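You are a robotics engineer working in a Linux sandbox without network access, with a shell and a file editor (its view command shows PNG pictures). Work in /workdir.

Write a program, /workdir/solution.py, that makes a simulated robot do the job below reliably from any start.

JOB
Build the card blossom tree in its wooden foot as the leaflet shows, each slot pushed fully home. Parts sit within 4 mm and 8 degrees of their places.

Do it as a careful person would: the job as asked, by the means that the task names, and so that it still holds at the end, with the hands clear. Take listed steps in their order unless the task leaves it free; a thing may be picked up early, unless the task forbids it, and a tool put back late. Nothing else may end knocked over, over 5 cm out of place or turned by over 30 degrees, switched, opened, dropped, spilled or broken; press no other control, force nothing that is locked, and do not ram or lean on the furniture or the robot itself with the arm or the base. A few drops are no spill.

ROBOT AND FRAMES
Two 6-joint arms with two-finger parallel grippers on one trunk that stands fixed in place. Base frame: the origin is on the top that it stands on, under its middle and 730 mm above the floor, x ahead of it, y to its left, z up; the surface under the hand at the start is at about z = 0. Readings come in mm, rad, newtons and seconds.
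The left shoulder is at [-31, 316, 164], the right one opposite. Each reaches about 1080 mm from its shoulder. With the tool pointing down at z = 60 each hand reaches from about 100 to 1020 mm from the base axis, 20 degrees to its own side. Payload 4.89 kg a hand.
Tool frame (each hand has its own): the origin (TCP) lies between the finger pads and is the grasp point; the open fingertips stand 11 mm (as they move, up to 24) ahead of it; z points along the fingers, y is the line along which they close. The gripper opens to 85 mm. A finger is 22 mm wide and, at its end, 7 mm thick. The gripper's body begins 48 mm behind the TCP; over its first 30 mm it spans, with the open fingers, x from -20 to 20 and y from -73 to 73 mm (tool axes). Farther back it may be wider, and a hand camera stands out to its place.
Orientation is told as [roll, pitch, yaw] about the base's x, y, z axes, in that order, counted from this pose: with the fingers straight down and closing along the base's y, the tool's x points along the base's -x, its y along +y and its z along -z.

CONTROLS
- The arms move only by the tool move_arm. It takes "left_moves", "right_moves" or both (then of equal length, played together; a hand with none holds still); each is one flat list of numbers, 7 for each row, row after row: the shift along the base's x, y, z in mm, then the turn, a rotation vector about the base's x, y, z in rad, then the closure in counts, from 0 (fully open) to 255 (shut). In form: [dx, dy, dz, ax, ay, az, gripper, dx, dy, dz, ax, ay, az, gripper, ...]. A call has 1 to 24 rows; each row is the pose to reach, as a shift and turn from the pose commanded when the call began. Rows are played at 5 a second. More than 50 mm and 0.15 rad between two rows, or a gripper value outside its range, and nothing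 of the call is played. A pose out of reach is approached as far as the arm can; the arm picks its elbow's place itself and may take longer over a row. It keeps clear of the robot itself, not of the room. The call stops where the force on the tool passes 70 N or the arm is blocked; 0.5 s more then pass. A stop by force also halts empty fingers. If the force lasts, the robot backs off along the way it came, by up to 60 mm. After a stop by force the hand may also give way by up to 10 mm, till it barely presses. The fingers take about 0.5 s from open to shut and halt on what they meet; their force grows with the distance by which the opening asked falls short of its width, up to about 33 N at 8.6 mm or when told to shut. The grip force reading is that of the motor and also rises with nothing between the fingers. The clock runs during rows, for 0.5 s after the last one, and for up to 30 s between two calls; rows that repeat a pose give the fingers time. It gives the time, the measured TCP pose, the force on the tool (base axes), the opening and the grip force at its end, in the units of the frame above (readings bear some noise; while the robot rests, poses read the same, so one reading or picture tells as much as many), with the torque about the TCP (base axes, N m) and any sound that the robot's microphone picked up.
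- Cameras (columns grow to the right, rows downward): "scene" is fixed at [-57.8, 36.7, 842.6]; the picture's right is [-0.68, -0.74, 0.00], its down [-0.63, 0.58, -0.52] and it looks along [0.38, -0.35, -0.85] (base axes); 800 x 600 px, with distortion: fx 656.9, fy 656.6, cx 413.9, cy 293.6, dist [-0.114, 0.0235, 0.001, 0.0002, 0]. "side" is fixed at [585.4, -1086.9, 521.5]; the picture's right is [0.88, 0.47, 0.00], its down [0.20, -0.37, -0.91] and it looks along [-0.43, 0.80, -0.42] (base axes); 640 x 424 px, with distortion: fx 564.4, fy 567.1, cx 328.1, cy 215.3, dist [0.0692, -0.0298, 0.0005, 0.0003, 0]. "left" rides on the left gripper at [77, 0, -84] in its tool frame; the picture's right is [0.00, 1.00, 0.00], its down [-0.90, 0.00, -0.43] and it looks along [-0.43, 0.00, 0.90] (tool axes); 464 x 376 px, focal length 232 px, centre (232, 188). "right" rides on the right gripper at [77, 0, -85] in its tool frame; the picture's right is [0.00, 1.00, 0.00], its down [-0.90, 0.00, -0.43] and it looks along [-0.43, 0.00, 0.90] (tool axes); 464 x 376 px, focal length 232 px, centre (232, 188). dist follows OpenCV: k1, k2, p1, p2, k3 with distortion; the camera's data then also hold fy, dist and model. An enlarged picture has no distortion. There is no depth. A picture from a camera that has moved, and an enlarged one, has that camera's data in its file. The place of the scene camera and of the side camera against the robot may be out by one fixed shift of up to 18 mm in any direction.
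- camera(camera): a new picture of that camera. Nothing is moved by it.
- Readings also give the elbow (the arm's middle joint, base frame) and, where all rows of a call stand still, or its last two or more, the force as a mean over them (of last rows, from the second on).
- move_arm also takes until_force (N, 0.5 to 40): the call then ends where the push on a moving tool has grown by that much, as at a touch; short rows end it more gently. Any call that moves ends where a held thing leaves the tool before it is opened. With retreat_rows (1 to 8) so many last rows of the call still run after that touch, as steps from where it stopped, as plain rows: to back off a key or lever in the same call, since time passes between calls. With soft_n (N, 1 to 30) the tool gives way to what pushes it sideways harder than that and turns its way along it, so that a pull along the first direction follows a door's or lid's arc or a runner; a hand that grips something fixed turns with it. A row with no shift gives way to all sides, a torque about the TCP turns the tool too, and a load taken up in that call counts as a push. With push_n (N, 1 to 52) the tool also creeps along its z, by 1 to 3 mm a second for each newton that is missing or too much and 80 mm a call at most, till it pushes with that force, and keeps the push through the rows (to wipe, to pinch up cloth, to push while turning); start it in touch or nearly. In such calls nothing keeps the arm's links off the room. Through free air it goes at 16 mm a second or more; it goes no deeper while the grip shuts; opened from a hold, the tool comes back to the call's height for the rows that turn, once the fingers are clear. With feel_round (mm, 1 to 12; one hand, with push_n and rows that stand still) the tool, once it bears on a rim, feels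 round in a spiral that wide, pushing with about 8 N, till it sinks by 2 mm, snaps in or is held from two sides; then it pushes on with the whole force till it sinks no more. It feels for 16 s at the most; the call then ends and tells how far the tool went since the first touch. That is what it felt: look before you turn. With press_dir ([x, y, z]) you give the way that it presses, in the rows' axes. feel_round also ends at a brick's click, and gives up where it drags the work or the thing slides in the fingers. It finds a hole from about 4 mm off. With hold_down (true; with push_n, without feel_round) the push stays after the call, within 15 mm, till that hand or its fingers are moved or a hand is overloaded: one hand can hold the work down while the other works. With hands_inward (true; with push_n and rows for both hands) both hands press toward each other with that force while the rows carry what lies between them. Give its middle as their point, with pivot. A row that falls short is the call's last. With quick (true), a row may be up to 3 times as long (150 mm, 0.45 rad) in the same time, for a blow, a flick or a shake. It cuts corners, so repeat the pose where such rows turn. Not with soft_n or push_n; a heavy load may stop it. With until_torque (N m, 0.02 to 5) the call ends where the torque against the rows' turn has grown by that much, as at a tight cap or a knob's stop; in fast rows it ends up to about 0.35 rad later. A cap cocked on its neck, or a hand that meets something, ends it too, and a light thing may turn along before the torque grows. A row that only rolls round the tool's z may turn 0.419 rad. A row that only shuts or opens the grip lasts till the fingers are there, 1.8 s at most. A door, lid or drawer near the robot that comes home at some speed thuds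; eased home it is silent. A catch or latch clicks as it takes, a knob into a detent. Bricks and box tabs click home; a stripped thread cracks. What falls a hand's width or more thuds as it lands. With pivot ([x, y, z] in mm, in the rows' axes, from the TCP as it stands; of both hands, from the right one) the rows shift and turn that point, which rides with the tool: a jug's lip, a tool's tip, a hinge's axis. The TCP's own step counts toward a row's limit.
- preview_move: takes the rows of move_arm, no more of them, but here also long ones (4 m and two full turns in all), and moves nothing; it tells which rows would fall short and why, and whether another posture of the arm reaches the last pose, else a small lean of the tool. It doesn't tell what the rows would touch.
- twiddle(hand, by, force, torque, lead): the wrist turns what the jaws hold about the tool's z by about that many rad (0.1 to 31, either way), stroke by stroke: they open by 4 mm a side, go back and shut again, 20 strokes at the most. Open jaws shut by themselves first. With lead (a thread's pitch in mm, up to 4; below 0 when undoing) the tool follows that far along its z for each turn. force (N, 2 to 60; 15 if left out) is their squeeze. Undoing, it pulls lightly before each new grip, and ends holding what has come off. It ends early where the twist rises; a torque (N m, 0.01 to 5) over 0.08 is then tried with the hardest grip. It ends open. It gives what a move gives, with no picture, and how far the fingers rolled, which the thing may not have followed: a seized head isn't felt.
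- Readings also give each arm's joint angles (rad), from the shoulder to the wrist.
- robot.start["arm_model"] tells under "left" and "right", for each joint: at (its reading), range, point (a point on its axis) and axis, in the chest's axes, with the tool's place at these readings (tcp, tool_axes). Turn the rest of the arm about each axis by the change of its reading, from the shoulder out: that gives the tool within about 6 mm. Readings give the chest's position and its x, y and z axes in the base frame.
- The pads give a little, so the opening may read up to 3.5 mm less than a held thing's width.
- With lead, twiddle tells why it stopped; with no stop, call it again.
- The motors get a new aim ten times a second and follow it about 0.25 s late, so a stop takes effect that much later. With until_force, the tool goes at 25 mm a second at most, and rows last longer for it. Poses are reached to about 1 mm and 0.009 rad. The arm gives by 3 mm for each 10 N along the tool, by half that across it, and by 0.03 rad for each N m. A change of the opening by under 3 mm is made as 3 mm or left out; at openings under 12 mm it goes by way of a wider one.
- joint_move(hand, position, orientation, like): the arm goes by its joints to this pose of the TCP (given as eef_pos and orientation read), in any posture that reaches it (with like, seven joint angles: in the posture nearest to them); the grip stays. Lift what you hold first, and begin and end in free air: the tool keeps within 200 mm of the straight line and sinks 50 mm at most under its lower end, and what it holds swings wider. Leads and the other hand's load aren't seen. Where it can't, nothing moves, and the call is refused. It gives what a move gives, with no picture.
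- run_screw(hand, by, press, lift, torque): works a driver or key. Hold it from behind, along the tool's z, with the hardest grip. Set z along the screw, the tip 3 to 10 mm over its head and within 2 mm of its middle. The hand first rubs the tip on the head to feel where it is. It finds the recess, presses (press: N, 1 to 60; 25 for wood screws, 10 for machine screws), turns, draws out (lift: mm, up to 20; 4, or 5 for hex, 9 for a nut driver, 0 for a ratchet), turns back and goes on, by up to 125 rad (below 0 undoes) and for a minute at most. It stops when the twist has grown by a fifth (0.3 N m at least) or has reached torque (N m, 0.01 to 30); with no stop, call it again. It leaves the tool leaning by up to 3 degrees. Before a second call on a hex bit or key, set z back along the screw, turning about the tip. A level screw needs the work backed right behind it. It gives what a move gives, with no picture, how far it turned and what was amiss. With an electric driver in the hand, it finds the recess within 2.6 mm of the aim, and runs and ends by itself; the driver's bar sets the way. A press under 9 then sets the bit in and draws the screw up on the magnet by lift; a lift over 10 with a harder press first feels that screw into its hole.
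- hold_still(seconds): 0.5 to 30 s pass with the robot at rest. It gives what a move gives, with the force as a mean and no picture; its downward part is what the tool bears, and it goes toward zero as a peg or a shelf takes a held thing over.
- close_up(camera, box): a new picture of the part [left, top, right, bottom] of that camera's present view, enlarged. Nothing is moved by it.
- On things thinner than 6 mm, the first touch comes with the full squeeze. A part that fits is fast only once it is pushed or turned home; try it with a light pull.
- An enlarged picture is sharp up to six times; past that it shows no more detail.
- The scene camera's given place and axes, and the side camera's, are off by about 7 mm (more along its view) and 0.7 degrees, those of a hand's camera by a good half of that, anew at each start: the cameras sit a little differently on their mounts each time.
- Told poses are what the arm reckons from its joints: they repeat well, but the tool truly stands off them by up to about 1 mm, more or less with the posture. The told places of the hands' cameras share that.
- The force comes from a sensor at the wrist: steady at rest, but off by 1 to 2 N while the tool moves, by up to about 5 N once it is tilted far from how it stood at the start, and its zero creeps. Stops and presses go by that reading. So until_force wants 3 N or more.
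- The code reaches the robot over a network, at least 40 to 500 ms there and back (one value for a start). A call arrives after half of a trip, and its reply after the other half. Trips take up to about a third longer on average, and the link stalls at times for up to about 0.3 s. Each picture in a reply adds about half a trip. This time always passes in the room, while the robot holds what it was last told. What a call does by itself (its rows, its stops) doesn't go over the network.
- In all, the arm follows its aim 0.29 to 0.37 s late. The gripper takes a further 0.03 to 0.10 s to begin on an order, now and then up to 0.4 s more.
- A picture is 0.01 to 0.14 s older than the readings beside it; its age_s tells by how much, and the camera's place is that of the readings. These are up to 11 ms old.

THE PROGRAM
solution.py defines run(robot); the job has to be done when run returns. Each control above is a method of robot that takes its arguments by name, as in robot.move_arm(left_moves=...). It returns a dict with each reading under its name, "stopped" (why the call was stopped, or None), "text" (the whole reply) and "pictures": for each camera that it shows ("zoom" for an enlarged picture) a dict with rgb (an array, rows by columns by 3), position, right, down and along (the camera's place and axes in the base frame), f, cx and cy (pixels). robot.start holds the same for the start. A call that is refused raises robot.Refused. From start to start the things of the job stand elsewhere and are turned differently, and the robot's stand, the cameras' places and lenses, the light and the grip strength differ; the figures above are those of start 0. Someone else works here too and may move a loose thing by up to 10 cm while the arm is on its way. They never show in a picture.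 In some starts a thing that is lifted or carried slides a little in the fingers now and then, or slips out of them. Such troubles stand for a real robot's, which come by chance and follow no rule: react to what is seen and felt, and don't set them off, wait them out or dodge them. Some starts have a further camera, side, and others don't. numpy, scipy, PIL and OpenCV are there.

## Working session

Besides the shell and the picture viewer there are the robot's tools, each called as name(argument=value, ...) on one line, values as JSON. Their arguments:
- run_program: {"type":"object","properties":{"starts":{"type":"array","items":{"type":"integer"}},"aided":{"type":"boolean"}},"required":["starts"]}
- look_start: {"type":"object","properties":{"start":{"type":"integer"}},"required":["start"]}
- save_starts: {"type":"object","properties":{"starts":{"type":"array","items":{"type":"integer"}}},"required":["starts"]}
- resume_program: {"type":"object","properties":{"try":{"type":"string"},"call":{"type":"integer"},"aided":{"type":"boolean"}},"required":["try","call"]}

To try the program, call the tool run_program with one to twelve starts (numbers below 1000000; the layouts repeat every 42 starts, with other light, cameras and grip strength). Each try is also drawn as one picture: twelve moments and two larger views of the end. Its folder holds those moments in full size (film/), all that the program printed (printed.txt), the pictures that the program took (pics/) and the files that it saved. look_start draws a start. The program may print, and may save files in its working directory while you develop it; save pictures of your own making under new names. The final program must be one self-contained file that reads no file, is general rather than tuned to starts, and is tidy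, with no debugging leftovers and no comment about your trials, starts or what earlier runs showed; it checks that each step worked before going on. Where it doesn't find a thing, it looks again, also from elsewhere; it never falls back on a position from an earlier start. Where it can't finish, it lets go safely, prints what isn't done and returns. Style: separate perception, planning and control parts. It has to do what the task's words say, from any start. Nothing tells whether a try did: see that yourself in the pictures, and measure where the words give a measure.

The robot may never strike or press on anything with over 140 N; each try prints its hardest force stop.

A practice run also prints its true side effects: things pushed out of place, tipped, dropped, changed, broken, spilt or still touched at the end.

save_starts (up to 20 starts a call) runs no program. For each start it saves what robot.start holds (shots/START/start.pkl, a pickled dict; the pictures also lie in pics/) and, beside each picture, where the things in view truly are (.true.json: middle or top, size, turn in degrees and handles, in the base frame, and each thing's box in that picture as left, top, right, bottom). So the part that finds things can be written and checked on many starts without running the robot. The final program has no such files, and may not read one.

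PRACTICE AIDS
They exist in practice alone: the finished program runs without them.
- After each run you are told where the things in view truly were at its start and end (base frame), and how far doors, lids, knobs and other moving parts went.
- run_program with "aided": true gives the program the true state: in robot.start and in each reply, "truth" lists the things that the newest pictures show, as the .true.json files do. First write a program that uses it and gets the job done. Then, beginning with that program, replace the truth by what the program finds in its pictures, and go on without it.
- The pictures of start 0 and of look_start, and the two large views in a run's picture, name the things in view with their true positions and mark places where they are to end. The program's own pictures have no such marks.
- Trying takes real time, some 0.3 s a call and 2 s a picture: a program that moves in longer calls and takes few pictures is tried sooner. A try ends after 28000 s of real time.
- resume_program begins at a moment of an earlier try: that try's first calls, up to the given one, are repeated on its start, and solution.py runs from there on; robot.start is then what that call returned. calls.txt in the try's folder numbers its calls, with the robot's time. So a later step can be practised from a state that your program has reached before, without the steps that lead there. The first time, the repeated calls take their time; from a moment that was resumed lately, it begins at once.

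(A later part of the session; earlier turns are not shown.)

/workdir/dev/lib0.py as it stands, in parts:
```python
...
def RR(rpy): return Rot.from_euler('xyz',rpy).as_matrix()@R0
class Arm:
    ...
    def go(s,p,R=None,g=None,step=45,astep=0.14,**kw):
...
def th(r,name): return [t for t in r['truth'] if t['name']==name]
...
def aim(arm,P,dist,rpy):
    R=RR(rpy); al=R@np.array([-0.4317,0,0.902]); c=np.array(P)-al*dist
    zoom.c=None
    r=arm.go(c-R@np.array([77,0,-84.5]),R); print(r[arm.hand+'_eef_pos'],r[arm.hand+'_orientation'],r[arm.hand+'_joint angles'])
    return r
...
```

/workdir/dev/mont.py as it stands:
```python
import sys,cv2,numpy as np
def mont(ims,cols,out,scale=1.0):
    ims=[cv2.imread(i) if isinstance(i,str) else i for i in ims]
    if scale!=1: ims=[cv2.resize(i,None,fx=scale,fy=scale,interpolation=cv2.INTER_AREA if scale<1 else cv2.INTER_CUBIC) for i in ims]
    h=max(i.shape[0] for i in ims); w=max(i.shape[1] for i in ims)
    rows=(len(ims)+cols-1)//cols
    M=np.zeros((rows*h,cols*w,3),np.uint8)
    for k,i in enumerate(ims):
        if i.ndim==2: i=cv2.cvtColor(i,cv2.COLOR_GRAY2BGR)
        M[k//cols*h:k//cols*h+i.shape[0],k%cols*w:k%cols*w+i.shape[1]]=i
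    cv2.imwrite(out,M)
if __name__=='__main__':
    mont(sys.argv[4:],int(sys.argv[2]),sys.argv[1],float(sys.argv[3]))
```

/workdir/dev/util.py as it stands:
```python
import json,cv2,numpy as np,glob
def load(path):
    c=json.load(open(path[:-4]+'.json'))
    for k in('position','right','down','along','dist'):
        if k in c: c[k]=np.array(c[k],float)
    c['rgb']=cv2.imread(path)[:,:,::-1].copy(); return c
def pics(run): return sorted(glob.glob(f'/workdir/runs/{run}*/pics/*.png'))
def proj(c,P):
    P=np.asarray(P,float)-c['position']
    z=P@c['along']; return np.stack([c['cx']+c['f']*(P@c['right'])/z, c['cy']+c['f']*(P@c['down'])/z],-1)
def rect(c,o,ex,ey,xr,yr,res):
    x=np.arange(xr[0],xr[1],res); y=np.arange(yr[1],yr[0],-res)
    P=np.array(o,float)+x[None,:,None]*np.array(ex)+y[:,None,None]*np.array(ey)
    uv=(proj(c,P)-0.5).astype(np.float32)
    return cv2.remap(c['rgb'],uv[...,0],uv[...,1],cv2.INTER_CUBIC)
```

run_program(starts=[11])

```text
start 11: the program ran to its end; ended at 105 s after 86 calls; force stops 0; side effects: none; picture: runs/009_start11/film.png
truly, at the start (base frame, mm): tree foot middle [315.0, -150.0, 16.0], turned -93.0 degrees; short trunk card middle [380.0, -431.0, 93.0], turned -99.0 degrees; tall trunk card middle [450.0, -441.0, 113.0], turned -99.0 degrees; blossom disc middle [212.0, -2.0, 35.0], turned -91.0 degrees; blossom disc middle [250.0, -3.0, 35.0], turned -91.0 degrees; blossom disc middle [288.0, -4.0, 35.0], turned -91.0 degrees; blossom disc middle [326.0, -5.0, 35.0], turned -91.0 degrees; blossom disc middle [364.0, -5.0, 35.0], turned -91.0 degrees; blossom disc middle [293.0, 137.0, 35.0], turned -84.0 degrees; blossom disc middle [331.0, 141.0, 35.0], turned -84.0 degrees; blossom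 disc middle [369.0, 144.0, 35.0], turned -84.0 degrees; blossom disc middle [407.0, 148.0, 35.0], turned -84.0 degrees; leaflet middle [584.0, -52.0, 133.0], turned -96.0 degrees; trunk stand middle [413.0, -436.0, 15.0], turned -99.0 degrees; middle post middle [375.0, 243.0, 72.0], turned 90.0 degrees; leaflet middle [574.0, 483.0, 133.0], turned -90.0 degrees
truly, at the end (base frame, mm): tree foot middle [315.0, -150.0, 16.0], turned -93.0 degrees; short trunk card middle [315.0, -149.0, 95.0], turned -93.0 degrees; tall trunk card middle [315.0, -149.0, 115.0], turned -3.0 degrees; blossom disc middle [212.0, -2.0, 35.0], turned -91.0 degrees; blossom disc middle [250.0, -3.0, 35.0], turned -91.0 degrees; blossom disc middle [288.0, -4.0, 35.0], turned -91.0 degrees; blossom disc middle [309.0, -254.0, 137.0], turned -3.0 degrees; blossom disc middle [364.0, -5.0, 35.0], turned -91.0 degrees; blossom disc middle [293.0, 137.0, 35.0], turned -84.0 degrees; blossom disc middle [331.0, 141.0, 35.0], turned -84.0 degrees; blossom disc middle [369.0, 144.0, 35.0], turned -84.0 degrees; blossom disc middle [407.0, 148.0, 35.0], turned -84.0 degrees; blossom rack middle [288.0, -4.0, 12.0], turned -91.0 degrees; blossom rack middle [350.0, 143.0, 12.0], turned -84.0 degrees; caddy knob middle [265.0, 233.0, 19.0], turned 90.0 degrees; middle post middle [375.0, 243.0, 72.0], turned 90.0 degrees
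4.9 [314.9, -149.6, 205.5] [0.0, 0.0, -0.052] F [-1.5, 0.3, 8.1] T [0.03, 0.19, -0.01] w 2.7 37.8  []
tall 201.0 65.7 [315.1, -149.0, 205.5] [-0.002, 0.0, -0.052] F [-2.1, -0.2, 10.9] T [-0.01, 0.18, -0.01] w 2.7 37.7  []
tall 200.0 66.6 [315.0, -149.4, 205.5] [0.0, 0.0, -0.052] F [-2.1, 0.1, 13.2] T [0.04, 0.2, -0.01] w 2.7 38.8  []
tall 199.0 67.4 [315.2, -148.9, 205.5] [-0.002, 0.0, -0.052] F [-3.1, -0.2, 16.0] T [-0.02, 0.22, -0.01] w 2.7 38.1  []
tall 198.0 68.3 [315.1, -149.2, 205.4] [0.0, 0.0, -0.05] F [-3.2, 0.0, 18.5] T [0.01, 0.23, 0.0] w 2.7 38.3  []
[181.3, 9.2, 211.1] [0.0, -0.9, -0.867] [1.049, -0.215, 0.0, 2.639, 3.316, 1.714, 0.113]
grip 80.4 [325.9, -4.8, 64.1] [-0.002, 0.0, -1.584] F [0.5, -0.3, 0.3] T [0.04, 0.06, 0.0] w 2.3 37.7  []
disc 188.0 88.4 [310.0, -254.7, 188.6] [0.0, 0.0, -0.051] F [-0.2, -0.2, 0.9] T [0.02, -0.03, 0.01] w 2.3 37.1  []
disc 184.0 89.4 [309.8, -254.6, 184.6] [0.0, 0.002, -0.051] F [0.0, -0.1, 0.9] T [0.01, 0.0, 0.01] w 2.3 37.6  []
disc 180.0 90.5 [309.8, -254.4, 180.2] [0.0, 0.002, -0.051] F [0.0, 0.1, 0.9] T [-0.01, 0.01, 0.0] w 2.3 37.9  []
disc 176.0 91.5 [309.8, -254.4, 176.0] [0.0, 0.002, -0.051] F [0.2, 0.1, 1.0] T [-0.01, 0.04, 0.0] w 2.3 37.7  []
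disc 172.0 92.6 [309.9, -254.6, 172.8] [0.0, 0.002, -0.051] F [0.1, 0.6, 0.6] T [-0.08, 0.03, 0.01] w 2.3 37.5  []
disc 170.0 93.4 [309.9, -254.5, 170.6] [0.0, 0.002, -0.051] F [0.1, 0.3, 0.6] T [-0.04, 0.02, 0.02] w 2.3 37.2  []
disc 168.0 94.3 [309.9, -254.4, 168.4] [0.0, 0.002, -0.051] F [0.4, 0.3, 0.7] T [-0.06, 0.07, 0.01] w 2.3 37.7  []
disc 167.0 95.2 [309.8, -254.6, 167.1] [0.0, 0.002, -0.051] F [0.0, 0.0, 0.6] T [-0.01, 0.01, 0.01] w 2.3 37.8  []
disc 166.0 96.0 [309.8, -254.5, 166.4] [0.0, 0.002, -0.051] F [0.4, 0.3, 1.1] T [-0.05, 0.06, 0.01] w 2.3 37.6  []
disc 165.0 96.9 [309.8, -254.7, 166.0] [0.0, 0.002, -0.051] F [0.3, -1.1, 2.3] T [-0.01, 0.06, 0.01] w 2.3 37.7  []
disc 164.0 97.7 [310.0, -255.1, 165.2] [-0.002, 0.0, -0.051] F [0.2, -2.2, 4.5] T [-0.07, 0.07, 0.0] w 2.3 37.4  []
disc 163.0 98.6 [310.0, -255.6, 164.7] [-0.002, 0.002, -0.051] F [0.3, -2.2, 5.2] T [-0.08, 0.09, 0.0] w 2.3 37.2  []
disc 162.0 99.4 [309.7, -255.3, 164.7] [-0.005, 0.0, -0.051] F [0.3, -3.8, 6.3] T [-0.13, 0.1, 0.0] w 2.3 37.6  []
disc 161.0 100.3 [310.3, -255.5, 164.5] [-0.005, 0.0, -0.051] F [-0.2, -4.8, 9.1] T [-0.14, 0.04, 0.01] w 2.3 38.2  []
disc 160.0 101.1 [310.1, -255.8, 164.2] [-0.007, -0.002, -0.051] F [0.0, -5.9, 11.4] T [-0.12, 0.07, 0.0] w 2.3 37.2  []
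```

```bash
cd /workdir; head -42 runs/009_start11/printed.txt | cut -c1-130 | sed 's/ w 2.7.*//' | awk '{print $1,$2,$4,$5,$6,$10,$11,$12,$13,$14,$15,$16}'; python3 - <<'E'
import sys; sys.path.insert(0,'dev')
from mont import *
from util import *
f=pics('009')[4:]
ims=[cv2.resize(cv2.convertScaleAbs(cv2.imread(x)[::-1,::-1],alpha=1.3),(464,376)) for x in f]
mont(ims,3,'/tmp/m.png',1.0)
E
```

```text
grip 8.7 -431.2, 140.3] [-0.005, [-1.7, 0.1, 0.4] T [0.01, 0.02, 0.04]
short 162.0 [315.0, -149.8, 162.4] F [0.1, -0.2, 0.1] T [0.02, 0.01,
short 159.0 [314.6, -149.9, 159.1] F [-0.5, -0.1, 0.1] T [0.01, -0.04,
short 156.0 [314.9, -149.8, 156.1] F [-0.3, -0.1, 0.6] T [-0.09, -0.01,
short 152.0 [314.9, -149.9, 152.8] F [-0.2, -0.2, 0.3] T [-0.07, 0.01,
short 148.0 [314.9, -150.0, 148.5] F [0.0, -0.4, -0.1] T [0.03, 0.02,
short 145.0 [314.8, -150.1, 145.3] F [0.2, -0.1, 0.2] T [-0.02, 0.04,
short 143.0 [314.7, -150.2, 143.2] F [0.1, -0.1, 0.1] T [-0.01, 0.03,
short 141.0 [314.7, -150.2, 142.3] F [-0.4, 0.2, 3.5] T [-0.09, 0.07,
short 140.0 [315.0, -150.1, 142.3] F [-0.6, -0.2, 6.1] T [-0.1, 0.14,
short 139.0 [315.2, -150.0, 142.3] F [-1.4, -0.7, 8.8] T [-0.14, 0.15,
short 138.0 [315.6, -149.9, 142.2] F [-1.8, -1.2, 11.7] T [-0.14, 0.2,
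short 137.0 [315.9, -149.9, 142.2] F [-2.3, -1.5, 14.4] T [-0.16, 0.26,
short 136.0 [315.7, -149.8, 142.2] F [-1.8, -3.1, 16.8] T [-0.13, 0.2,
short 135.0 [316.1, -149.8, 142.2] F [-3.2, -2.3, 19.6] T [-0.19, 0.29,
tall 333.0 [315.2, -149.8, 333.5] F [-0.1, 0.0, 0.2] T [0.0, -0.02,
tall 328.0 [315.1, -149.9, 328.0] F [-0.1, -0.3, -0.2] T [0.05, 0.0,
tall 322.0 [315.2, -149.9, 322.5] F [-0.1, 0.4, 0.0] T [-0.06, 0.0,
tall 300.0 [315.2, -149.6, 300.7] F [-0.6, -0.2, -0.1] T [0.03, -0.07,
tall 270.0 [315.4, -149.5, 270.0] F [-0.1, -0.2, 0.4] T [0.02, -0.02,
tall 264.0 [315.2, -149.7, 264.4] F [-0.2, 0.0, 0.0] T [0.03, -0.02,
tall 260.0 [315.0, -149.6, 260.4] F [0.2, -0.4, 0.3] T [0.07, 0.04,
tall 240.0 [315.1, -149.5, 240.2] F [0.2, -0.1, 0.4] T [0.0, 0.03,
tall 226.0 [315.1, -149.3, 226.4] F [0.2, 0.1, -0.4] T [-0.03, 0.07,
tall 222.0 [315.1, -149.5, 221.7] F [0.1, 0.2, 0.0] T [-0.02, 0.04,
tall 218.0 [314.8, -149.5, 218.5] F [0.3, -0.2, 0.0] T [0.06, 0.08,
tall 212.0 [315.7, -149.5, 211.9] F [-0.8, 0.4, 0.0] T [0.03, 0.17,
tall 208.0 [314.9, -149.3, 207.5] F [-0.5, -0.1, -0.1] T [0.06, 0.08,
tall 206.0 [314.9, -149.2, 206.7] F [-0.3, 0.0, 0.4] T [0.03, 0.09,
tall 204.0 [315.2, -149.2, 205.5] F [-1.3, 0.2, 2.9] T [0.02, 0.1,
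tall 203.0 [315.1, -149.1, 205.5] F [-1.8, 0.3, 6.1] T [-0.05, 0.12,
tall 202.0 [314.9, -149.6, 205.5] F [-1.5, 0.3, 8.1] T [0.03, 0.19,
tall 201.0 [315.1, -149.0, 205.5] F [-2.1, -0.2, 10.9] T [-0.01, 0.18,
tall 200.0 [315.0, -149.4, 205.5] F [-2.1, 0.1, 13.2] T [0.04, 0.2,
tall 199.0 [315.2, -148.9, 205.5] F [-3.1, -0.2, 16.0] T [-0.02, 0.22,
tall 198.0 [315.1, -149.2, 205.4] F [-3.2, 0.0, 18.5] T [0.01, 0.23,
[181.3, 9.2, [0.0, -0.9, -0.867] 2.639, 3.316, 1.714, 0.113]   
grip 80.4 -4.8, 64.1] [-0.002, [0.5, -0.3, 0.3] T [0.04, 0.06, 0.0]
disc 188.0 [310.0, -254.7, 188.6] F [-0.2, -0.2, 0.9] T [0.02, -0.03,
disc 184.0 [309.8, -254.6, 184.6] F [0.0, -0.1, 0.9] T [0.01, 0.0,
disc 180.0 [309.8, -254.4, 180.2] F [0.0, 0.1, 0.9] T [-0.01, 0.01,
disc 176.0 [309.8, -254.4, 176.0] F [0.2, 0.1, 1.0] T [-0.01, 0.04,
```

View /tmp/m.png

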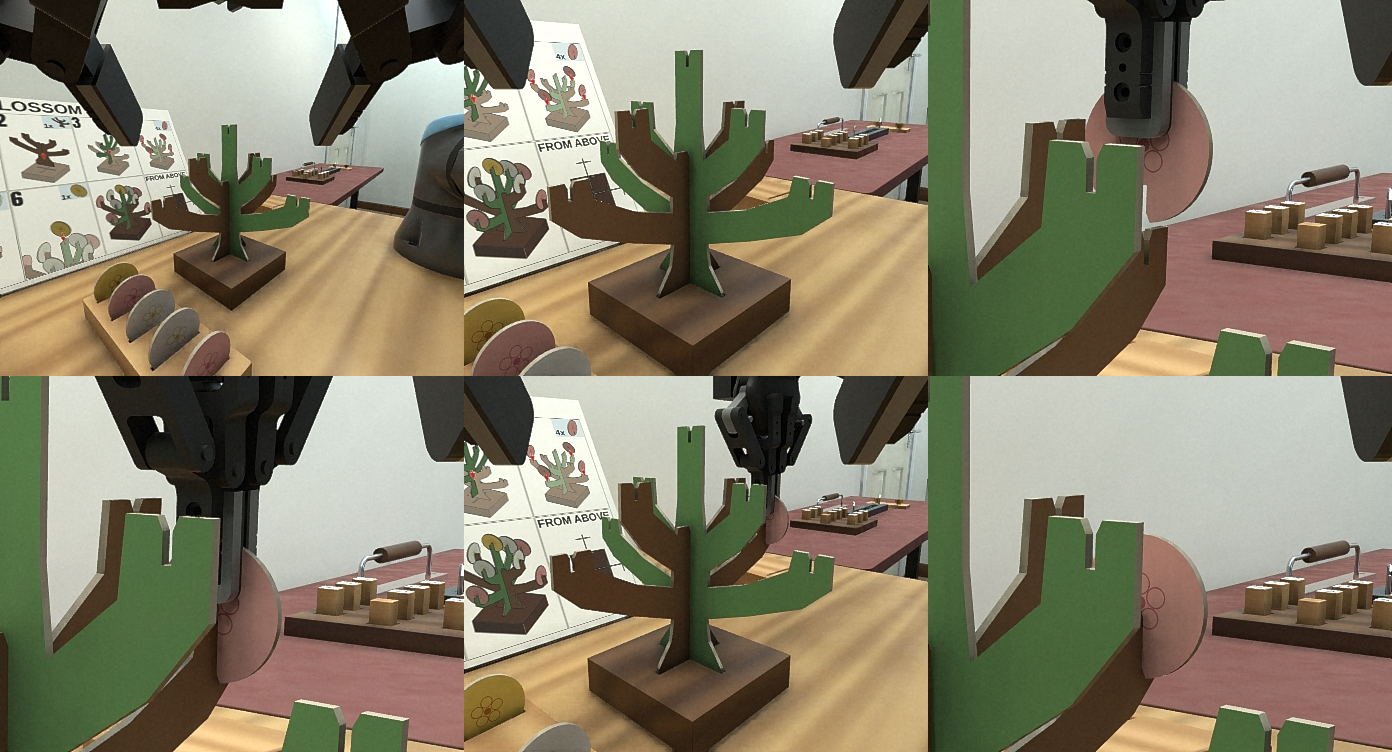

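```bash
cd /workdir
cat dev/lib0.py > solution.py; cat >> solution.py <<'E'
def run(robot):
    R=Arm(robot,'right'); L=Arm(robot,'left')
    log=open('log.txt','w')
    def snap(r): return {(t['name'],)+tuple(t['centre'])+(t['yaw'],t['tilt']) for t in r['truth']}
    R.go(R.p*[1,1,0]+[0,0,400]); R.go([450,-620,400])
    L.go(L.p*[1,1,0]+[0,0,400])
    r=robot.camera(camera='scene')
    ds=sorted(th(robot.start,'blossom disc'),key=lambda t:-t['centre'][1])[:4]
    L.go([ds[0]['centre'][0],ds[0]['centre'][1],300],RR([0,0,np.radians(ds[0]['yaw'])]))
    for rep in range(2):
     for d in ds:
        c=np.array(d['centre'])
        L.go([c[0],c[1],170],RR([0,0,np.radians(d['yaw'])]),g=200)
        r=robot.camera(camera='left')
        n=min(th(r,'blossom disc'),key=lambda t:np.linalg.norm(np.array(t['centre'])-c))
        if np.linalg.norm(np.array(n['centre'])-c)>2.5:
            print('MOVED',d,n,file=log); return
        Rg=L.R
        L.go([c[0],c[1],63]); L.go(L.p,g=255)
        def rel(tag):
            r=L.last; p=np.array(r['left_eef_pos'])
            n=min(th(r,'blossom disc'),key=lambda t:np.linalg.norm(np.array(t['centre'])-p+[0,0,28]))
            q=L.R.T@(np.array(n['centre'])-p)
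            print(tag,r['clock'],q.round(1),n['tilt'],r['left_width'],r['stopped'],[l for l in r['text'].split('\n') if not l.startswith(('left','right','chest','clock'))],file=log,flush=True)
            return q
        rel('grip')
        L.go(L.p+[0,0,25],step=10); rel('lift')
        L.go(L.p+[0,0,200]); rel('up')
        L.go(L.p+[0,-150,0],RR([0,0,-0.3])); rel('carry')
        L.go([c[0],c[1],280],Rg); rel('back')
        L.go([c[0],c[1],110]); q=rel('down')
        if L.last['left_width']<1 or abs(q[2]-28)>20:
            robot.camera(camera='left'); robot.camera(camera='scene'); print('LOST',robot.camera(camera='left')['truth'],file=log); return
        L.go(np.array([c[0],c[1],35.5])-Rg@np.array([q[0],0,q[2]]),step=5,until_force=4); rel('put')
        L.go(L.p,g=200); L.go([c[0],c[1],170])
E
```

```text
(no output)
```

run_program(starts=[9,11,13,14,16,17,18,21], aided=true)

```text
start 9: the program ran to its end; ended at 152 s after 101 calls; force stops 0; side effects: none; picture: runs/010_start9/film.png
truly, at the start (base frame, mm): tree foot middle [332.0, -148.0, 16.0], turned -17.0 degrees; short trunk card middle [307.0, -472.0, 93.0], turned -87.0 degrees; tall trunk card middle [377.0, -469.0, 113.0], turned -87.0 degrees; blossom disc middle [115.0, 28.0, 35.0], turned -91.0 degrees; blossom disc middle [153.0, 27.0, 35.0], turned -91.0 degrees; blossom disc middle [191.0, 27.0, 35.0], turned -91.0 degrees; blossom disc middle [229.0, 26.0, 35.0], turned -91.0 degrees; blossom disc middle [267.0, 25.0, 35.0], turned -91.0 degrees; blossom disc middle [283.0, 163.0, 35.0], turned -97.0 degrees; blossom disc middle [321.0, 159.0, 35.0], turned -97.0 degrees; blossom disc middle [358.0, 154.0, 35.0], turned -97.0 degrees; blossom disc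 middle [396.0, 150.0, 35.0], turned -97.0 degrees; middle post middle [375.0, 243.0, 72.0], turned 90.0 degrees; leaflet middle [564.0, -24.0, 133.0], turned -94.0 degrees; blossom rack middle [340.0, 157.0, 12.0], turned -97.0 degrees; brass collar middle [370.0, 313.0, 8.0], turned 90.0 degrees
truly, at the end (base frame, mm): tree foot middle [332.0, -148.0, 16.0], turned -17.0 degrees; short trunk card middle [307.0, -472.0, 93.0], turned -87.0 degrees; tall trunk card middle [377.0, -469.0, 113.0], turned -87.0 degrees; blossom disc middle [115.0, 28.0, 35.0], turned -91.0 degrees; blossom disc middle [153.0, 27.0, 35.0], turned -91.0 degrees; blossom disc middle [191.0, 27.0, 35.0], turned -91.0 degrees; blossom disc middle [229.0, 26.0, 35.0], turned -91.0 degrees; blossom disc middle [267.0, 25.0, 35.0], turned -91.0 degrees; blossom disc middle [282.0, 163.0, 35.0], turned -97.0 degrees; blossom disc middle [320.0, 160.0, 35.0], turned -97.0 degrees; blossom disc middle [358.0, 155.0, 35.0], turned -97.0 degrees; blossom disc middle [396.0, 150.0, 35.0], turned -97.0 degrees; middle post middle [375.0, 243.0, 72.0], turned 90.0 degrees; blossom rack middle [339.0, 157.0, 12.0], turned -97.0 degrees; caddy knob middle [265.0, 233.0, 19.0], turned 90.0 degrees; brass collar middle [370.0, 313.0, 8.0], turned 90.0 degrees
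STOP stopped in row 9 (left hand): the force on the tool changed by as much as was asked; the commanded pose now lies on the row's line, as far along as the tool got
STOP stopped in row 9 (left hand): the force on the tool changed by as much as was asked; the commanded pose now lies on the row's line, as far along as the tool got
STOP stopped in row 10 (left hand): the force on the tool changed by as much as was asked; the commanded pose now lies on the row's line, as far along as the tool got

start 11: the program ran to its end; ended at 149 s after 101 calls; force stops 0; side effects: none; picture: runs/010_start11/film.png
truly, at the start (base frame, mm): tree foot middle [315.0, -150.0, 16.0], turned -93.0 degrees; short trunk card middle [380.0, -431.0, 93.0], turned -99.0 degrees; tall trunk card middle [450.0, -441.0, 113.0], turned -99.0 degrees; blossom disc middle [212.0, -2.0, 35.0], turned -91.0 degrees; blossom disc middle [250.0, -3.0, 35.0], turned -91.0 degrees; blossom disc middle [288.0, -4.0, 35.0], turned -91.0 degrees; blossom disc middle [326.0, -5.0, 35.0], turned -91.0 degrees; blossom disc middle [364.0, -5.0, 35.0], turned -91.0 degrees; blossom disc middle [293.0, 137.0, 35.0], turned -84.0 degrees; blossom disc middle [331.0, 141.0, 35.0], turned -84.0 degrees; blossom disc middle [369.0, 144.0, 35.0], turned -84.0 degrees; blossom disc middle [407.0, 148.0, 35.0], turned -84.0 degrees; leaflet middle [584.0, -52.0, 133.0], turned -96.0 degrees; trunk stand middle [413.0, -436.0, 15.0], turned -99.0 degrees; middle post middle [375.0, 243.0, 72.0], turned 90.0 degrees; leaflet middle [574.0, 483.0, 133.0], turned -90.0 degrees
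truly, at the end (base frame, mm): tree foot middle [315.0, -150.0, 16.0], turned -93.0 degrees; short trunk card middle [380.0, -431.0, 93.0], turned -99.0 degrees; tall trunk card middle [450.0, -441.0, 113.0], turned -99.0 degrees; blossom disc middle [212.0, -2.0, 35.0], turned -91.0 degrees; blossom disc middle [250.0, -3.0, 35.0], turned -91.0 degrees; blossom disc middle [288.0, -4.0, 35.0], turned -91.0 degrees; blossom disc middle [326.0, -5.0, 35.0], turned -91.0 degrees; blossom disc middle [364.0, -5.0, 35.0], turned -91.0 degrees; blossom disc middle [292.0, 137.0, 35.0], turned -84.0 degrees; blossom disc middle [330.0, 141.0, 35.0], turned -84.0 degrees; blossom disc middle [368.0, 144.0, 35.0], turned -84.0 degrees; blossom disc middle [405.0, 147.0, 35.0], turned -84.0 degrees; blossom rack middle [349.0, 142.0, 12.0], turned -84.0 degrees; caddy knob middle [265.0, 233.0, 19.0], turned 90.0 degrees; middle post middle [375.0, 243.0, 72.0], turned 90.0 degrees; blossom rack middle [288.0, -4.0, 12.0], turned -91.0 degrees
STOP stopped in row 9 (left hand): the force on the tool changed by as much as was asked; the commanded pose now lies on the row's line, as far along as the tool got
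STOP stopped in row 9 (left hand): the force on the tool changed by as much as was asked; the commanded pose now lies on the row's line, as far along as the tool got

start 13: the program ran to its end; ended at 95 s after 55 calls; force stops 0; side effects: none; picture: runs/010_start13/film.png
truly, at the start (base frame, mm): tree foot middle [165.0, -227.0, 16.0], turned 88.0 degrees; short trunk card middle [307.0, -352.0, 93.0], turned -92.0 degrees; tall trunk card middle [378.0, -355.0, 113.0], turned -92.0 degrees; blossom disc middle [153.0, 4.0, 35.0], turned -102.0 degrees; blossom disc middle [191.0, -5.0, 35.0], turned -102.0 degrees; blossom disc middle [228.0, -13.0, 35.0], turned -102.0 degrees; blossom disc middle [265.0, -21.0, 35.0], turned -102.0 degrees; blossom disc middle [302.0, -29.0, 35.0], turned -102.0 degrees; blossom disc middle [268.0, 140.0, 35.0], turned -82.0 degrees; blossom disc middle [306.0, 146.0, 35.0], turned -82.0 degrees; blossom disc middle [343.0, 151.0, 35.0], turned -82.0 degrees; blossom disc middle [381.0, 157.0, 35.0], turned -82.0 degrees; leaflet middle [554.0, -155.0, 133.0], turned -99.0 degrees; trunk stand middle [341.0, -354.0, 15.0], turned -92.0 degrees; middle post middle [375.0, 243.0, 72.0], turned 90.0 degrees; blossom rack middle [324.0, 149.0, 12.0], turned -82.0 degrees
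truly, at the end (base frame, mm): tree foot middle [165.0, -227.0, 16.0], turned 88.0 degrees; short trunk card middle [307.0, -352.0, 93.0], turned -92.0 degrees; tall trunk card middle [378.0, -355.0, 113.0], turned -92.0 degrees; blossom disc middle [153.0, 4.0, 35.0], turned -102.0 degrees; blossom disc middle [191.0, -5.0, 35.0], turned -102.0 degrees; blossom disc middle [228.0, -13.0, 35.0], turned -102.0 degrees; blossom disc middle [265.0, -21.0, 35.0], turned -102.0 degrees; blossom disc middle [302.0, -29.0, 35.0], turned -102.0 degrees; blossom disc middle [268.0, 140.0, 35.0], turned -83.0 degrees; blossom disc middle [305.0, 145.0, 35.0], turned -83.0 degrees; blossom disc middle [343.0, 149.0, 35.0], turned -83.0 degrees; blossom disc middle [380.0, 154.0, 35.0], turned -83.0 degrees; middle post middle [375.0, 243.0, 72.0], turned 90.0 degrees; blossom rack middle [324.0, 147.0, 12.0], turned -83.0 degrees; caddy knob middle [265.0, 233.0, 19.0], turned 90.0 degrees; brass collar middle [370.0, 313.0, 8.0], turned 90.0 degrees
STOP stopped in row 9 (left hand): the force on the tool changed by as much as was asked; the commanded pose now lies on the row's line, as far along as the tool got
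STOP stopped in row 9 (left hand): the force on the tool changed by as much as was asked; the commanded pose now lies on the row's line, as far along as the tool got
STOP stopped in row 9 (left hand): the force on the tool changed by as much as was asked; the commanded pose now lies on the row's line, as far along as the tool got

start 14: the program ran to its end; ended at 154 s after 101 calls; force stops 0; side effects: none; picture: runs/010_start14/film.png
truly, at the start (base frame, mm): tree foot middle [144.0, -157.0, 16.0], turned 13.0 degrees; short trunk card middle [296.0, -373.0, 93.0], turned -93.0 degrees; tall trunk card middle [367.0, -376.0, 113.0], turned -93.0 degrees; blossom disc middle [222.0, 35.0, 35.0], turned -106.0 degrees; blossom disc middle [259.0, 25.0, 35.0], turned -106.0 degrees; blossom disc middle [296.0, 14.0, 35.0], turned -106.0 degrees; blossom disc middle [332.0, 4.0, 35.0], turned -106.0 degrees; blossom disc middle [369.0, -6.0, 35.0], turned -106.0 degrees; blossom disc middle [256.0, 238.0, 35.0], turned -91.0 degrees; blossom disc middle [294.0, 238.0, 35.0], turned -91.0 degrees; blossom disc middle [332.0, 238.0, 35.0], turned -91.0 degrees; blossom disc middle [370.0, 237.0, 35.0], turned -91.0 degrees; leaflet middle [535.0, -79.0, 133.0], turned -94.0 degrees; middle post middle [375.0, 343.0, 72.0], turned 90.0 degrees; blossom rack middle [313.0, 238.0, 12.0], turned -91.0 degrees; brass collar middle [370.0, 413.0, 8.0], turned 90.0 degrees
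truly, at the end (base frame, mm): tree foot middle [144.0, -157.0, 16.0], turned 13.0 degrees; short trunk card middle [296.0, -373.0, 93.0], turned -93.0 degrees; tall trunk card middle [367.0, -376.0, 113.0], turned -93.0 degrees; blossom disc middle [222.0, 35.0, 35.0], turned -106.0 degrees; blossom disc middle [259.0, 25.0, 35.0], turned -106.0 degrees; blossom disc middle [296.0, 14.0, 35.0], turned -106.0 degrees; blossom disc middle [332.0, 4.0, 35.0], turned -106.0 degrees; blossom disc middle [369.0, -6.0, 35.0], turned -106.0 degrees; blossom disc middle [255.0, 238.0, 35.0], turned -91.0 degrees; blossom disc middle [293.0, 238.0, 35.0], turned -91.0 degrees; blossom disc middle [331.0, 237.0, 35.0], turned -91.0 degrees; blossom disc middle [369.0, 237.0, 35.0], turned -91.0 degrees; middle post middle [375.0, 343.0, 72.0], turned 90.0 degrees; blossom rack middle [312.0, 238.0, 12.0], turned -91.0 degrees; caddy knob middle [265.0, 333.0, 19.0], turned 90.0 degrees; disc roll middle [290.0, 407.0, 24.0], turned 90.0 degrees
STOP stopped in row 10 (left hand): the force on the tool changed by as much as was asked; the commanded pose now lies on the row's line, as far along as the tool got
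STOP stopped in row 9 (left hand): the force on the tool changed by as much as was asked; the commanded pose now lies on the row's line, as far along as the tool got

start 16: the program ran to its end; ended at 155 s after 101 calls; force stops 0; side effects: none; picture: runs/010_start16/film.png
truly, at the start (base frame, mm): tree foot middle [305.0, -175.0, 16.0], turned -6.0 degrees; short trunk card middle [265.0, -469.0, 93.0], turned -81.0 degrees; tall trunk card middle [334.0, -458.0, 113.0], turned -81.0 degrees; blossom disc middle [187.0, -18.0, 35.0], turned -75.0 degrees; blossom disc middle [223.0, -8.0, 35.0], turned -75.0 degrees; blossom disc middle [260.0, 2.0, 35.0], turned -75.0 degrees; blossom disc middle [297.0, 12.0, 35.0], turned -75.0 degrees; blossom disc middle [333.0, 22.0, 35.0], turned -75.0 degrees; blossom disc middle [334.0, 108.0, 35.0], turned -89.0 degrees; blossom disc middle [372.0, 109.0, 35.0], turned -89.0 degrees; blossom disc middle [410.0, 110.0, 35.0], turned -89.0 degrees; blossom disc middle [448.0, 111.0, 35.0], turned -89.0 degrees; middle post middle [375.0, 243.0, 72.0], turned 90.0 degrees; blossom rack middle [391.0, 109.0, 12.0], turned -89.0 degrees; leaflet middle [544.0, -203.0, 133.0], turned -90.0 degrees; brass collar middle [370.0, 313.0, 8.0], turned 90.0 degrees
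truly, at the end (base frame, mm): tree foot middle [305.0, -175.0, 16.0], turned -6.0 degrees; short trunk card middle [265.0, -469.0, 93.0], turned -81.0 degrees; tall trunk card middle [334.0, -458.0, 113.0], turned -81.0 degrees; blossom disc middle [187.0, -18.0, 35.0], turned -75.0 degrees; blossom disc middle [223.0, -8.0, 35.0], turned -75.0 degrees; blossom disc middle [260.0, 2.0, 35.0], turned -75.0 degrees; blossom disc middle [297.0, 12.0, 35.0], turned -75.0 degrees; blossom disc middle [333.0, 22.0, 35.0], turned -75.0 degrees; blossom disc middle [334.0, 108.0, 35.0], turned -89.0 degrees; blossom disc middle [372.0, 108.0, 35.0], turned -89.0 degrees; blossom disc middle [410.0, 109.0, 35.0], turned -89.0 degrees; blossom disc middle [448.0, 111.0, 35.0], turned -89.0 degrees; blossom rack middle [391.0, 109.0, 12.0], turned -89.0 degrees; middle post middle [375.0, 243.0, 72.0], turned 90.0 degrees; blossom rack middle [260.0, 2.0, 12.0], turned -75.0 degrees; caddy knob middle [265.0, 233.0, 19.0], turned 90.0 degrees
STOP stopped in row 9 (left hand): the force on the tool changed by as much as was asked; the commanded pose now lies on the row's line, as far along as the tool got
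STOP stopped in row 10 (left hand): the force on the tool changed by as much as was asked; the commanded pose now lies on the row's line, as far along as the tool got

start 17: the program ran to its end; ended at 200 s after 101 calls; force stops 0; side effects: none; picture: runs/010_start17/film.png
truly, at the start (base frame, mm): tree foot middle [341.0, -159.0, 16.0], turned -46.0 degrees; short trunk card middle [321.0, -487.0, 93.0], turned -75.0 degrees; tall trunk card middle [389.0, -469.0, 113.0], turned -75.0 degrees; blossom disc middle [275.0, 10.0, 35.0], turned -98.0 degrees; blossom disc middle [313.0, 4.0, 35.0], turned -98.0 degrees; blossom disc middle [350.0, -1.0, 35.0], turned -98.0 degrees; blossom disc middle [388.0, -7.0, 35.0], turned -98.0 degrees; blossom disc middle [425.0, -12.0, 35.0], turned -98.0 degrees; blossom disc middle [220.0, 120.0, 35.0], turned -100.0 degrees; blossom disc middle [258.0, 113.0, 35.0], turned -100.0 degrees; blossom disc middle [295.0, 106.0, 35.0], turned -100.0 degrees; blossom disc middle [332.0, 99.0, 35.0], turned -100.0 degrees; middle post middle [375.0, 243.0, 72.0], turned 90.0 degrees; leaflet middle [590.0, -139.0, 133.0], turned -84.0 degrees; brass collar middle [370.0, 313.0, 8.0], turned 90.0 degrees; blossom rack middle [350.0, -1.0, 12.0], turned -98.0 degrees
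truly, at the end (base frame, mm): tree foot middle [341.0, -159.0, 16.0], turned -46.0 degrees; short trunk card middle [321.0, -487.0, 93.0], turned -75.0 degrees; tall trunk card middle [389.0, -469.0, 113.0], turned -75.0 degrees; blossom disc middle [275.0, 10.0, 35.0], turned -98.0 degrees; blossom disc middle [313.0, 4.0, 35.0], turned -98.0 degrees; blossom disc middle [350.0, -1.0, 35.0], turned -98.0 degrees; blossom disc middle [388.0, -7.0, 35.0], turned -98.0 degrees; blossom disc middle [425.0, -12.0, 35.0], turned -98.0 degrees; blossom disc middle [220.0, 119.0, 35.0], turned -99.0 degrees; blossom disc middle [258.0, 113.0, 35.0], turned -99.0 degrees; blossom disc middle [295.0, 106.0, 35.0], turned -99.0 degrees; blossom disc middle [333.0, 99.0, 35.0], turned -100.0 degrees; blossom rack middle [276.0, 110.0, 12.0], turned -100.0 degrees; blossom rack middle [350.0, -1.0, 12.0], turned -98.0 degrees; middle post middle [375.0, 243.0, 72.0], turned 90.0 degrees; caddy knob middle [265.0, 233.0, 19.0], turned 90.0 degrees
STOP stopped in row 10 (left hand): the force on the tool changed by as much as was asked; the commanded pose now lies on the row's line, as far along as the tool got

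start 18: the program ran to its end; ended at 140 s after 77 calls; force stops 0; side effects: none; picture: runs/010_start18/film.png
truly, at the start (base frame, mm): tree foot middle [368.0, -151.0, 16.0], turned -164.0 degrees; short trunk card middle [220.0, -415.0, 93.0], turned -82.0 degrees; tall trunk card middle [290.0, -405.0, 113.0], turned -82.0 degrees; blossom disc middle [296.0, 21.0, 35.0], turned -94.0 degrees; blossom disc middle [334.0, 18.0, 35.0], turned -94.0 degrees; blossom disc middle [372.0, 15.0, 35.0], turned -94.0 degrees; blossom disc middle [410.0, 12.0, 35.0], turned -94.0 degrees; blossom disc middle [448.0, 9.0, 35.0], turned -94.0 degrees; blossom disc middle [318.0, 109.0, 35.0], turned -91.0 degrees; blossom disc middle [356.0, 108.0, 35.0], turned -91.0 degrees; blossom disc middle [394.0, 108.0, 35.0], turned -91.0 degrees; blossom disc middle [432.0, 107.0, 35.0], turned -91.0 degrees; leaflet middle [602.0, -101.0, 133.0], turned -84.0 degrees; middle post middle [375.0, 243.0, 72.0], turned 90.0 degrees; blossom rack middle [375.0, 108.0, 12.0], turned -91.0 degrees; blossom rack middle [372.0, 15.0, 12.0], turned -94.0 degrees
truly, at the end (base frame, mm): tree foot middle [368.0, -151.0, 16.0], turned -164.0 degrees; short trunk card middle [232.0, -409.0, 93.0], turned -93.0 degrees; tall trunk card middle [300.0, -412.0, 113.0], turned -93.0 degrees; blossom disc middle [296.0, 21.0, 35.0], turned -94.0 degrees; blossom disc middle [334.0, 18.0, 35.0], turned -94.0 degrees; blossom disc middle [372.0, 15.0, 35.0], turned -94.0 degrees; blossom disc middle [410.0, 12.0, 35.0], turned -94.0 degrees; blossom disc middle [448.0, 9.0, 35.0], turned -94.0 degrees; blossom disc middle [317.0, 109.0, 35.0], turned -91.0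 degrees; blossom disc middle [355.0, 108.0, 35.0], turned -91.0 degrees; blossom disc middle [393.0, 108.0, 35.0], turned -91.0 degrees; blossom disc middle [431.0, 107.0, 35.0], turned -91.0 degrees; blossom rack middle [374.0, 108.0, 12.0], turned -91.0 degrees; blossom rack middle [372.0, 15.0, 12.0], turned -94.0 degrees; middle post middle [375.0, 243.0, 72.0], turned 90.0 degrees; caddy knob middle [265.0, 233.0, 19.0], turned 90.0 degrees
STOP stopped in row 10 (left hand): the force on the tool changed by as much as was asked; the commanded pose now lies on the row's line, as far along as the tool got
STOP stopped in row 10 (left hand): the force on the tool changed by as much as was asked; the commanded pose now lies on the row's line, as far along as the tool got
STOP stopped in row 1 (left hand): the held thing left the tool; the commanded pose is now the measured one

start 21: the program ran to its end; ended at 152 s after 101 calls; force stops 0; side effects: none; picture: runs/010_start21/film.png
truly, at the start (base frame, mm): tree foot middle [218.0, -59.0, 16.0], turned 174.0 degrees; short trunk card middle [367.0, -232.0, 93.0], turned -77.0 degrees; tall trunk card middle [435.0, -215.0, 113.0], turned -77.0 degrees; blossom disc middle [161.0, 81.0, 35.0], turned -91.0 degrees; blossom disc middle [199.0, 80.0, 35.0], turned -91.0 degrees; blossom disc middle [237.0, 80.0, 35.0], turned -91.0 degrees; blossom disc middle [275.0, 79.0, 35.0], turned -91.0 degrees; blossom disc middle [313.0, 78.0, 35.0], turned -91.0 degrees; blossom disc middle [186.0, 182.0, 35.0], turned -54.0 degrees; blossom disc middle [217.0, 204.0, 35.0], turned -54.0 degrees; blossom disc middle [248.0, 226.0, 35.0], turned -54.0 degrees; blossom disc middle [279.0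, 248.0, 35.0], turned -54.0 degrees; leaflet middle [617.0, -49.0, 133.0], turned -89.0 degrees; middle post middle [375.0, 343.0, 72.0], turned 90.0 degrees; leaflet middle [574.0, 583.0, 133.0], turned -90.0 degrees; trunk stand middle [399.0, -224.0, 15.0], turned -77.0 degrees
truly, at the end (base frame, mm): tree foot middle [218.0, -59.0, 16.0], turned 174.0 degrees; short trunk card middle [367.0, -232.0, 93.0], turned -77.0 degrees; tall trunk card middle [435.0, -215.0, 113.0], turned -77.0 degrees; blossom disc middle [161.0, 81.0, 35.0], turned -91.0 degrees; blossom disc middle [199.0, 80.0, 35.0], turned -91.0 degrees; blossom disc middle [237.0, 80.0, 35.0], turned -91.0 degrees; blossom disc middle [275.0, 79.0, 35.0], turned -91.0 degrees; blossom disc middle [313.0, 78.0, 35.0], turned -91.0 degrees; blossom disc middle [186.0, 181.0, 35.0], turned -54.0 degrees; blossom disc middle [216.0, 204.0, 35.0], turned -54.0 degrees; blossom disc middle [247.0, 227.0, 35.0], turned -54.0 degrees; blossom disc middle [279.0, 248.0, 35.0], turned -54.0 degrees; blossom rack middle [232.0, 215.0, 12.0], turned -54.0 degrees; blossom rack middle [237.0, 80.0, 12.0], turned -91.0 degrees; caddy knob middle [265.0, 333.0, 19.0], turned 90.0 degrees; disc roll middle [205.0, 407.0, 24.0], turned 90.0 degrees
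```

```bash
cd /workdir; ls runs/010_start13; find . -name log.txt | head -3; python3 - <<'E'
import glob,re,numpy as np
for f in sorted(glob.glob('runs/010_*/**/log.txt',recursive=True)):
    print(f); prev=None
    for l in open(f):
        m=re.match(r'(\w+) ([\d.]+) \[(.*?)\] (\S+) (\S+) (.*)',l)
        if not m: print('  ',l[:120]); continue
        q=np.array(m[3].split(),float); t=float(m[4])
        if m[1] not in('grip',) and (np.abs(q-prev[0]).max()>1.7 or abs(t-prev[1])>1 or 'left the' in l): print('  ',m[1],m[2],prev[0],prev[1],'->',q,t,m[5],m[6][-100:] if 'left the' in l or 'thud' in l else '')
        prev=(q,t)
E
```

```text
calls.txt
film
film.png
log.txt
pics
printed.txt
solution.py
./runs/010_start13/log.txt
./runs/010_start16/log.txt
./runs/010_start18/log.txt
runs/010_start11/log.txt
   put 111.2 [-0.2 -0.9 28.3] 0.0 -> [-0.4 -0.8 26.7] 2.0 2.3 
runs/010_start13/log.txt
   MOVED {'name': 'blossom disc', 'centre': [381.0, 157.0, 35.0], 'size': [50.0, 3.0, 50.0], 'yaw': -82.0, 'tilt': 0, 'foot
runs/010_start14/log.txt
runs/010_start16/log.txt
runs/010_start17/log.txt
   back 49.5 [-0.1 -0.9 29.1] 0.0 -> [-0.4  1.1 28.5] 0.0 2.3 
runs/010_start18/log.txt
   lift 129.3 [-0.4 -0.3 28.5] 0.0 -> [-0.1 -0.9 52.7] 0.0 0.0 
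   up 130.3 [-0.1 -0.9 52.7] 0.0 -> [ 0.2 -0.7 60.2] 0.0 0.0 ped in row 1 (left hand): the held thing left the tool; the commanded pose is now the measured one']
   carry 133.3 [ 0.2 -0.7 60.2] 0.0 -> [ 1.6 59.5 59.7] 0.0 0.0 
   back 136.3 [ 1.6 59.5 59.7] 0.0 -> [ -0.3  -0.7 244.9] 0.0 0.0 
   down 138.1 [ -0.3  -0.7 244.9] 0.0 -> [-0.4 -0.6 75.3] 0.0 0.0 
   LOST [{'name': 'tree foot', 'centre': [368.0, -151.0, 16.0], 'size': [120.0, 120.0, 32.0], 'yaw': -164.0, 'tilt': 0, 'fo
runs/010_start21/log.txt
runs/010_start9/log.txt
```

```bash
cd /workdir
cat dev/lib0.py > solution.py; cat >> solution.py <<'E'
def run(robot):
    R=Arm(robot,'right'); L=Arm(robot,'left')
    L.go(L.p*[1,1,0]+[0,0,420]); L.go([520,330,450])
    aim(L,[0,0,350],560,[0,-(np.pi/2-0.4464),np.radians(-140)]); robot.camera(camera='left')
    L.go(L.p+[0,0,250]);robot.camera(camera='left')
    L.go([300,430,560]); aim(L,[0,0,450],560,[0,-(np.pi/2-0.4464),np.radians(-105)]); robot.camera(camera='left')
E
python3 - <<'E'
import sys; sys.path.insert(0,'dev')
from mont import *
import glob
f=sorted(glob.glob('runs/010_start18/film/*.png'))
mont([f[0],f[1],'shots/18/pics/000_side.png'],3,'/tmp/m.png',0.7)
E
```

```text
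(no output)
```

run_program(starts=[14,15], aided=true)

```text
start 14: the program ran to its end; ended at 12 s after 9 calls; force stops 0; side effects: none; picture: runs/011_start14/film.png
truly, at the start (base frame, mm): tree foot middle [144.0, -157.0, 16.0], turned 13.0 degrees; short trunk card middle [296.0, -373.0, 93.0], turned -93.0 degrees; tall trunk card middle [367.0, -376.0, 113.0], turned -93.0 degrees; blossom disc middle [222.0, 35.0, 35.0], turned -106.0 degrees; blossom disc middle [259.0, 25.0, 35.0], turned -106.0 degrees; blossom disc middle [296.0, 14.0, 35.0], turned -106.0 degrees; blossom disc middle [332.0, 4.0, 35.0], turned -106.0 degrees; blossom disc middle [369.0, -6.0, 35.0], turned -106.0 degrees; blossom disc middle [256.0, 238.0, 35.0], turned -91.0 degrees; blossom disc middle [294.0, 238.0, 35.0], turned -91.0 degrees; blossom disc middle [332.0, 238.0, 35.0], turned -91.0 degrees; blossom disc middle [370.0, 237.0, 35.0], turned -91.0 degrees; leaflet middle [535.0, -79.0, 133.0], turned -94.0 degrees; middle post middle [375.0, 343.0, 72.0], turned 90.0 degrees; blossom rack middle [313.0, 238.0, 12.0], turned -91.0 degrees; brass collar middle [370.0, 413.0, 8.0], turned 90.0 degrees
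truly, at the end (base frame, mm): tree foot middle [144.0, -157.0, 16.0], turned 13.0 degrees; short trunk card middle [296.0, -373.0, 93.0], turned -93.0 degrees; tall trunk card middle [367.0, -376.0, 113.0], turned -93.0 degrees; blossom disc middle [222.0, 35.0, 35.0], turned -106.0 degrees; blossom disc middle [259.0, 25.0, 35.0], turned -106.0 degrees; blossom disc middle [296.0, 14.0, 35.0], turned -106.0 degrees; blossom disc middle [332.0, 4.0, 35.0], turned -106.0 degrees; blossom disc middle [369.0, -6.0, 35.0], turned -106.0 degrees; blossom disc middle [256.0, 238.0, 35.0], turned -91.0 degrees; blossom disc middle [294.0, 238.0, 35.0], turned -91.0 degrees; blossom disc middle [332.0, 238.0, 35.0], turned -91.0 degrees; blossom disc middle [370.0, 237.0, 35.0], turned -91.0 degrees; leaflet middle [535.0, -79.0, 133.0], turned -94.0 degrees; trunk stand middle [330.0, -375.0, 15.0], turned -93.0 degrees
[344.9, 289.7, 383.0] [-0.004, -1.129, -2.439] [-0.325, -0.012, 0.0, 1.616, 0.504, 1.232, -2.974]
[233.9, 385.4, 548.2] [-0.08, -1.121, -2.089] [-0.867, -0.227, 0.0, 1.363, 0.016, 1.484, -3.061]

start 15: the program ran to its end; ended at 14 s after 9 calls; force stops 0; side effects: none; picture: runs/011_start15/film.png
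truly, at the start (base frame, mm): tree foot middle [357.0, -18.0, 16.0], turned -152.0 degrees; short trunk card middle [190.0, -282.0, 93.0], turned -62.0 degrees; tall trunk card middle [252.0, -249.0, 113.0], turned -62.0 degrees; blossom disc middle [243.0, 116.0, 35.0], turned -89.0 degrees; blossom disc middle [281.0, 117.0, 35.0], turned -89.0 degrees; blossom disc middle [319.0, 118.0, 35.0], turned -89.0 degrees; blossom disc middle [357.0, 119.0, 35.0], turned -89.0 degrees; blossom disc middle [395.0, 120.0, 35.0], turned -89.0 degrees; blossom disc middle [178.0, 220.0, 35.0], turned -77.0 degrees; blossom disc middle [215.0, 228.0, 35.0], turned -77.0 degrees; blossom disc middle [253.0, 237.0, 35.0], turned -77.0 degrees; blossom disc middle [290.0, 245.0, 35.0], turned -77.0 degrees; leaflet middle [579.0, -31.0, 133.0], turned -85.0 degrees; leaflet middle [574.0, 583.0, 133.0], turned -90.0 degrees; middle post middle [375.0, 343.0, 72.0], turned 90.0 degrees; disc roll middle [375.0, 492.0, 24.0], turned 90.0 degrees
truly, at the end (base frame, mm): tree foot middle [357.0, -18.0, 16.0], turned -152.0 degrees; short trunk card middle [190.0, -282.0, 93.0], turned -62.0 degrees; tall trunk card middle [252.0, -249.0, 113.0], turned -62.0 degrees; blossom disc middle [243.0, 116.0, 35.0], turned -89.0 degrees; blossom disc middle [281.0, 117.0, 35.0], turned -89.0 degrees; blossom disc middle [319.0, 118.0, 35.0], turned -89.0 degrees; blossom disc middle [357.0, 119.0, 35.0], turned -89.0 degrees; blossom disc middle [395.0, 120.0, 35.0], turned -89.0 degrees; blossom disc middle [178.0, 220.0, 35.0], turned -77.0 degrees; blossom disc middle [215.0, 228.0, 35.0], turned -77.0 degrees; blossom disc middle [253.0, 237.0, 35.0], turned -77.0 degrees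; blossom disc middle [290.0, 245.0, 35.0], turned -77.0 degrees; leaflet middle [579.0, -31.0, 133.0], turned -85.0 degrees; blossom rack middle [319.0, 118.0, 12.0], turned -89.0 degrees
[344.6, 290.2, 383.2] [0.002, -1.124, -2.444] [-0.325, -0.014, 0.0, 1.616, 0.506, 1.234, -2.974]
[233.9, 386.1, 548.0] [-0.079, -1.119, -2.091] [-0.867, -0.227, 0.0, 1.363, 0.017, 1.485, -3.061]
```

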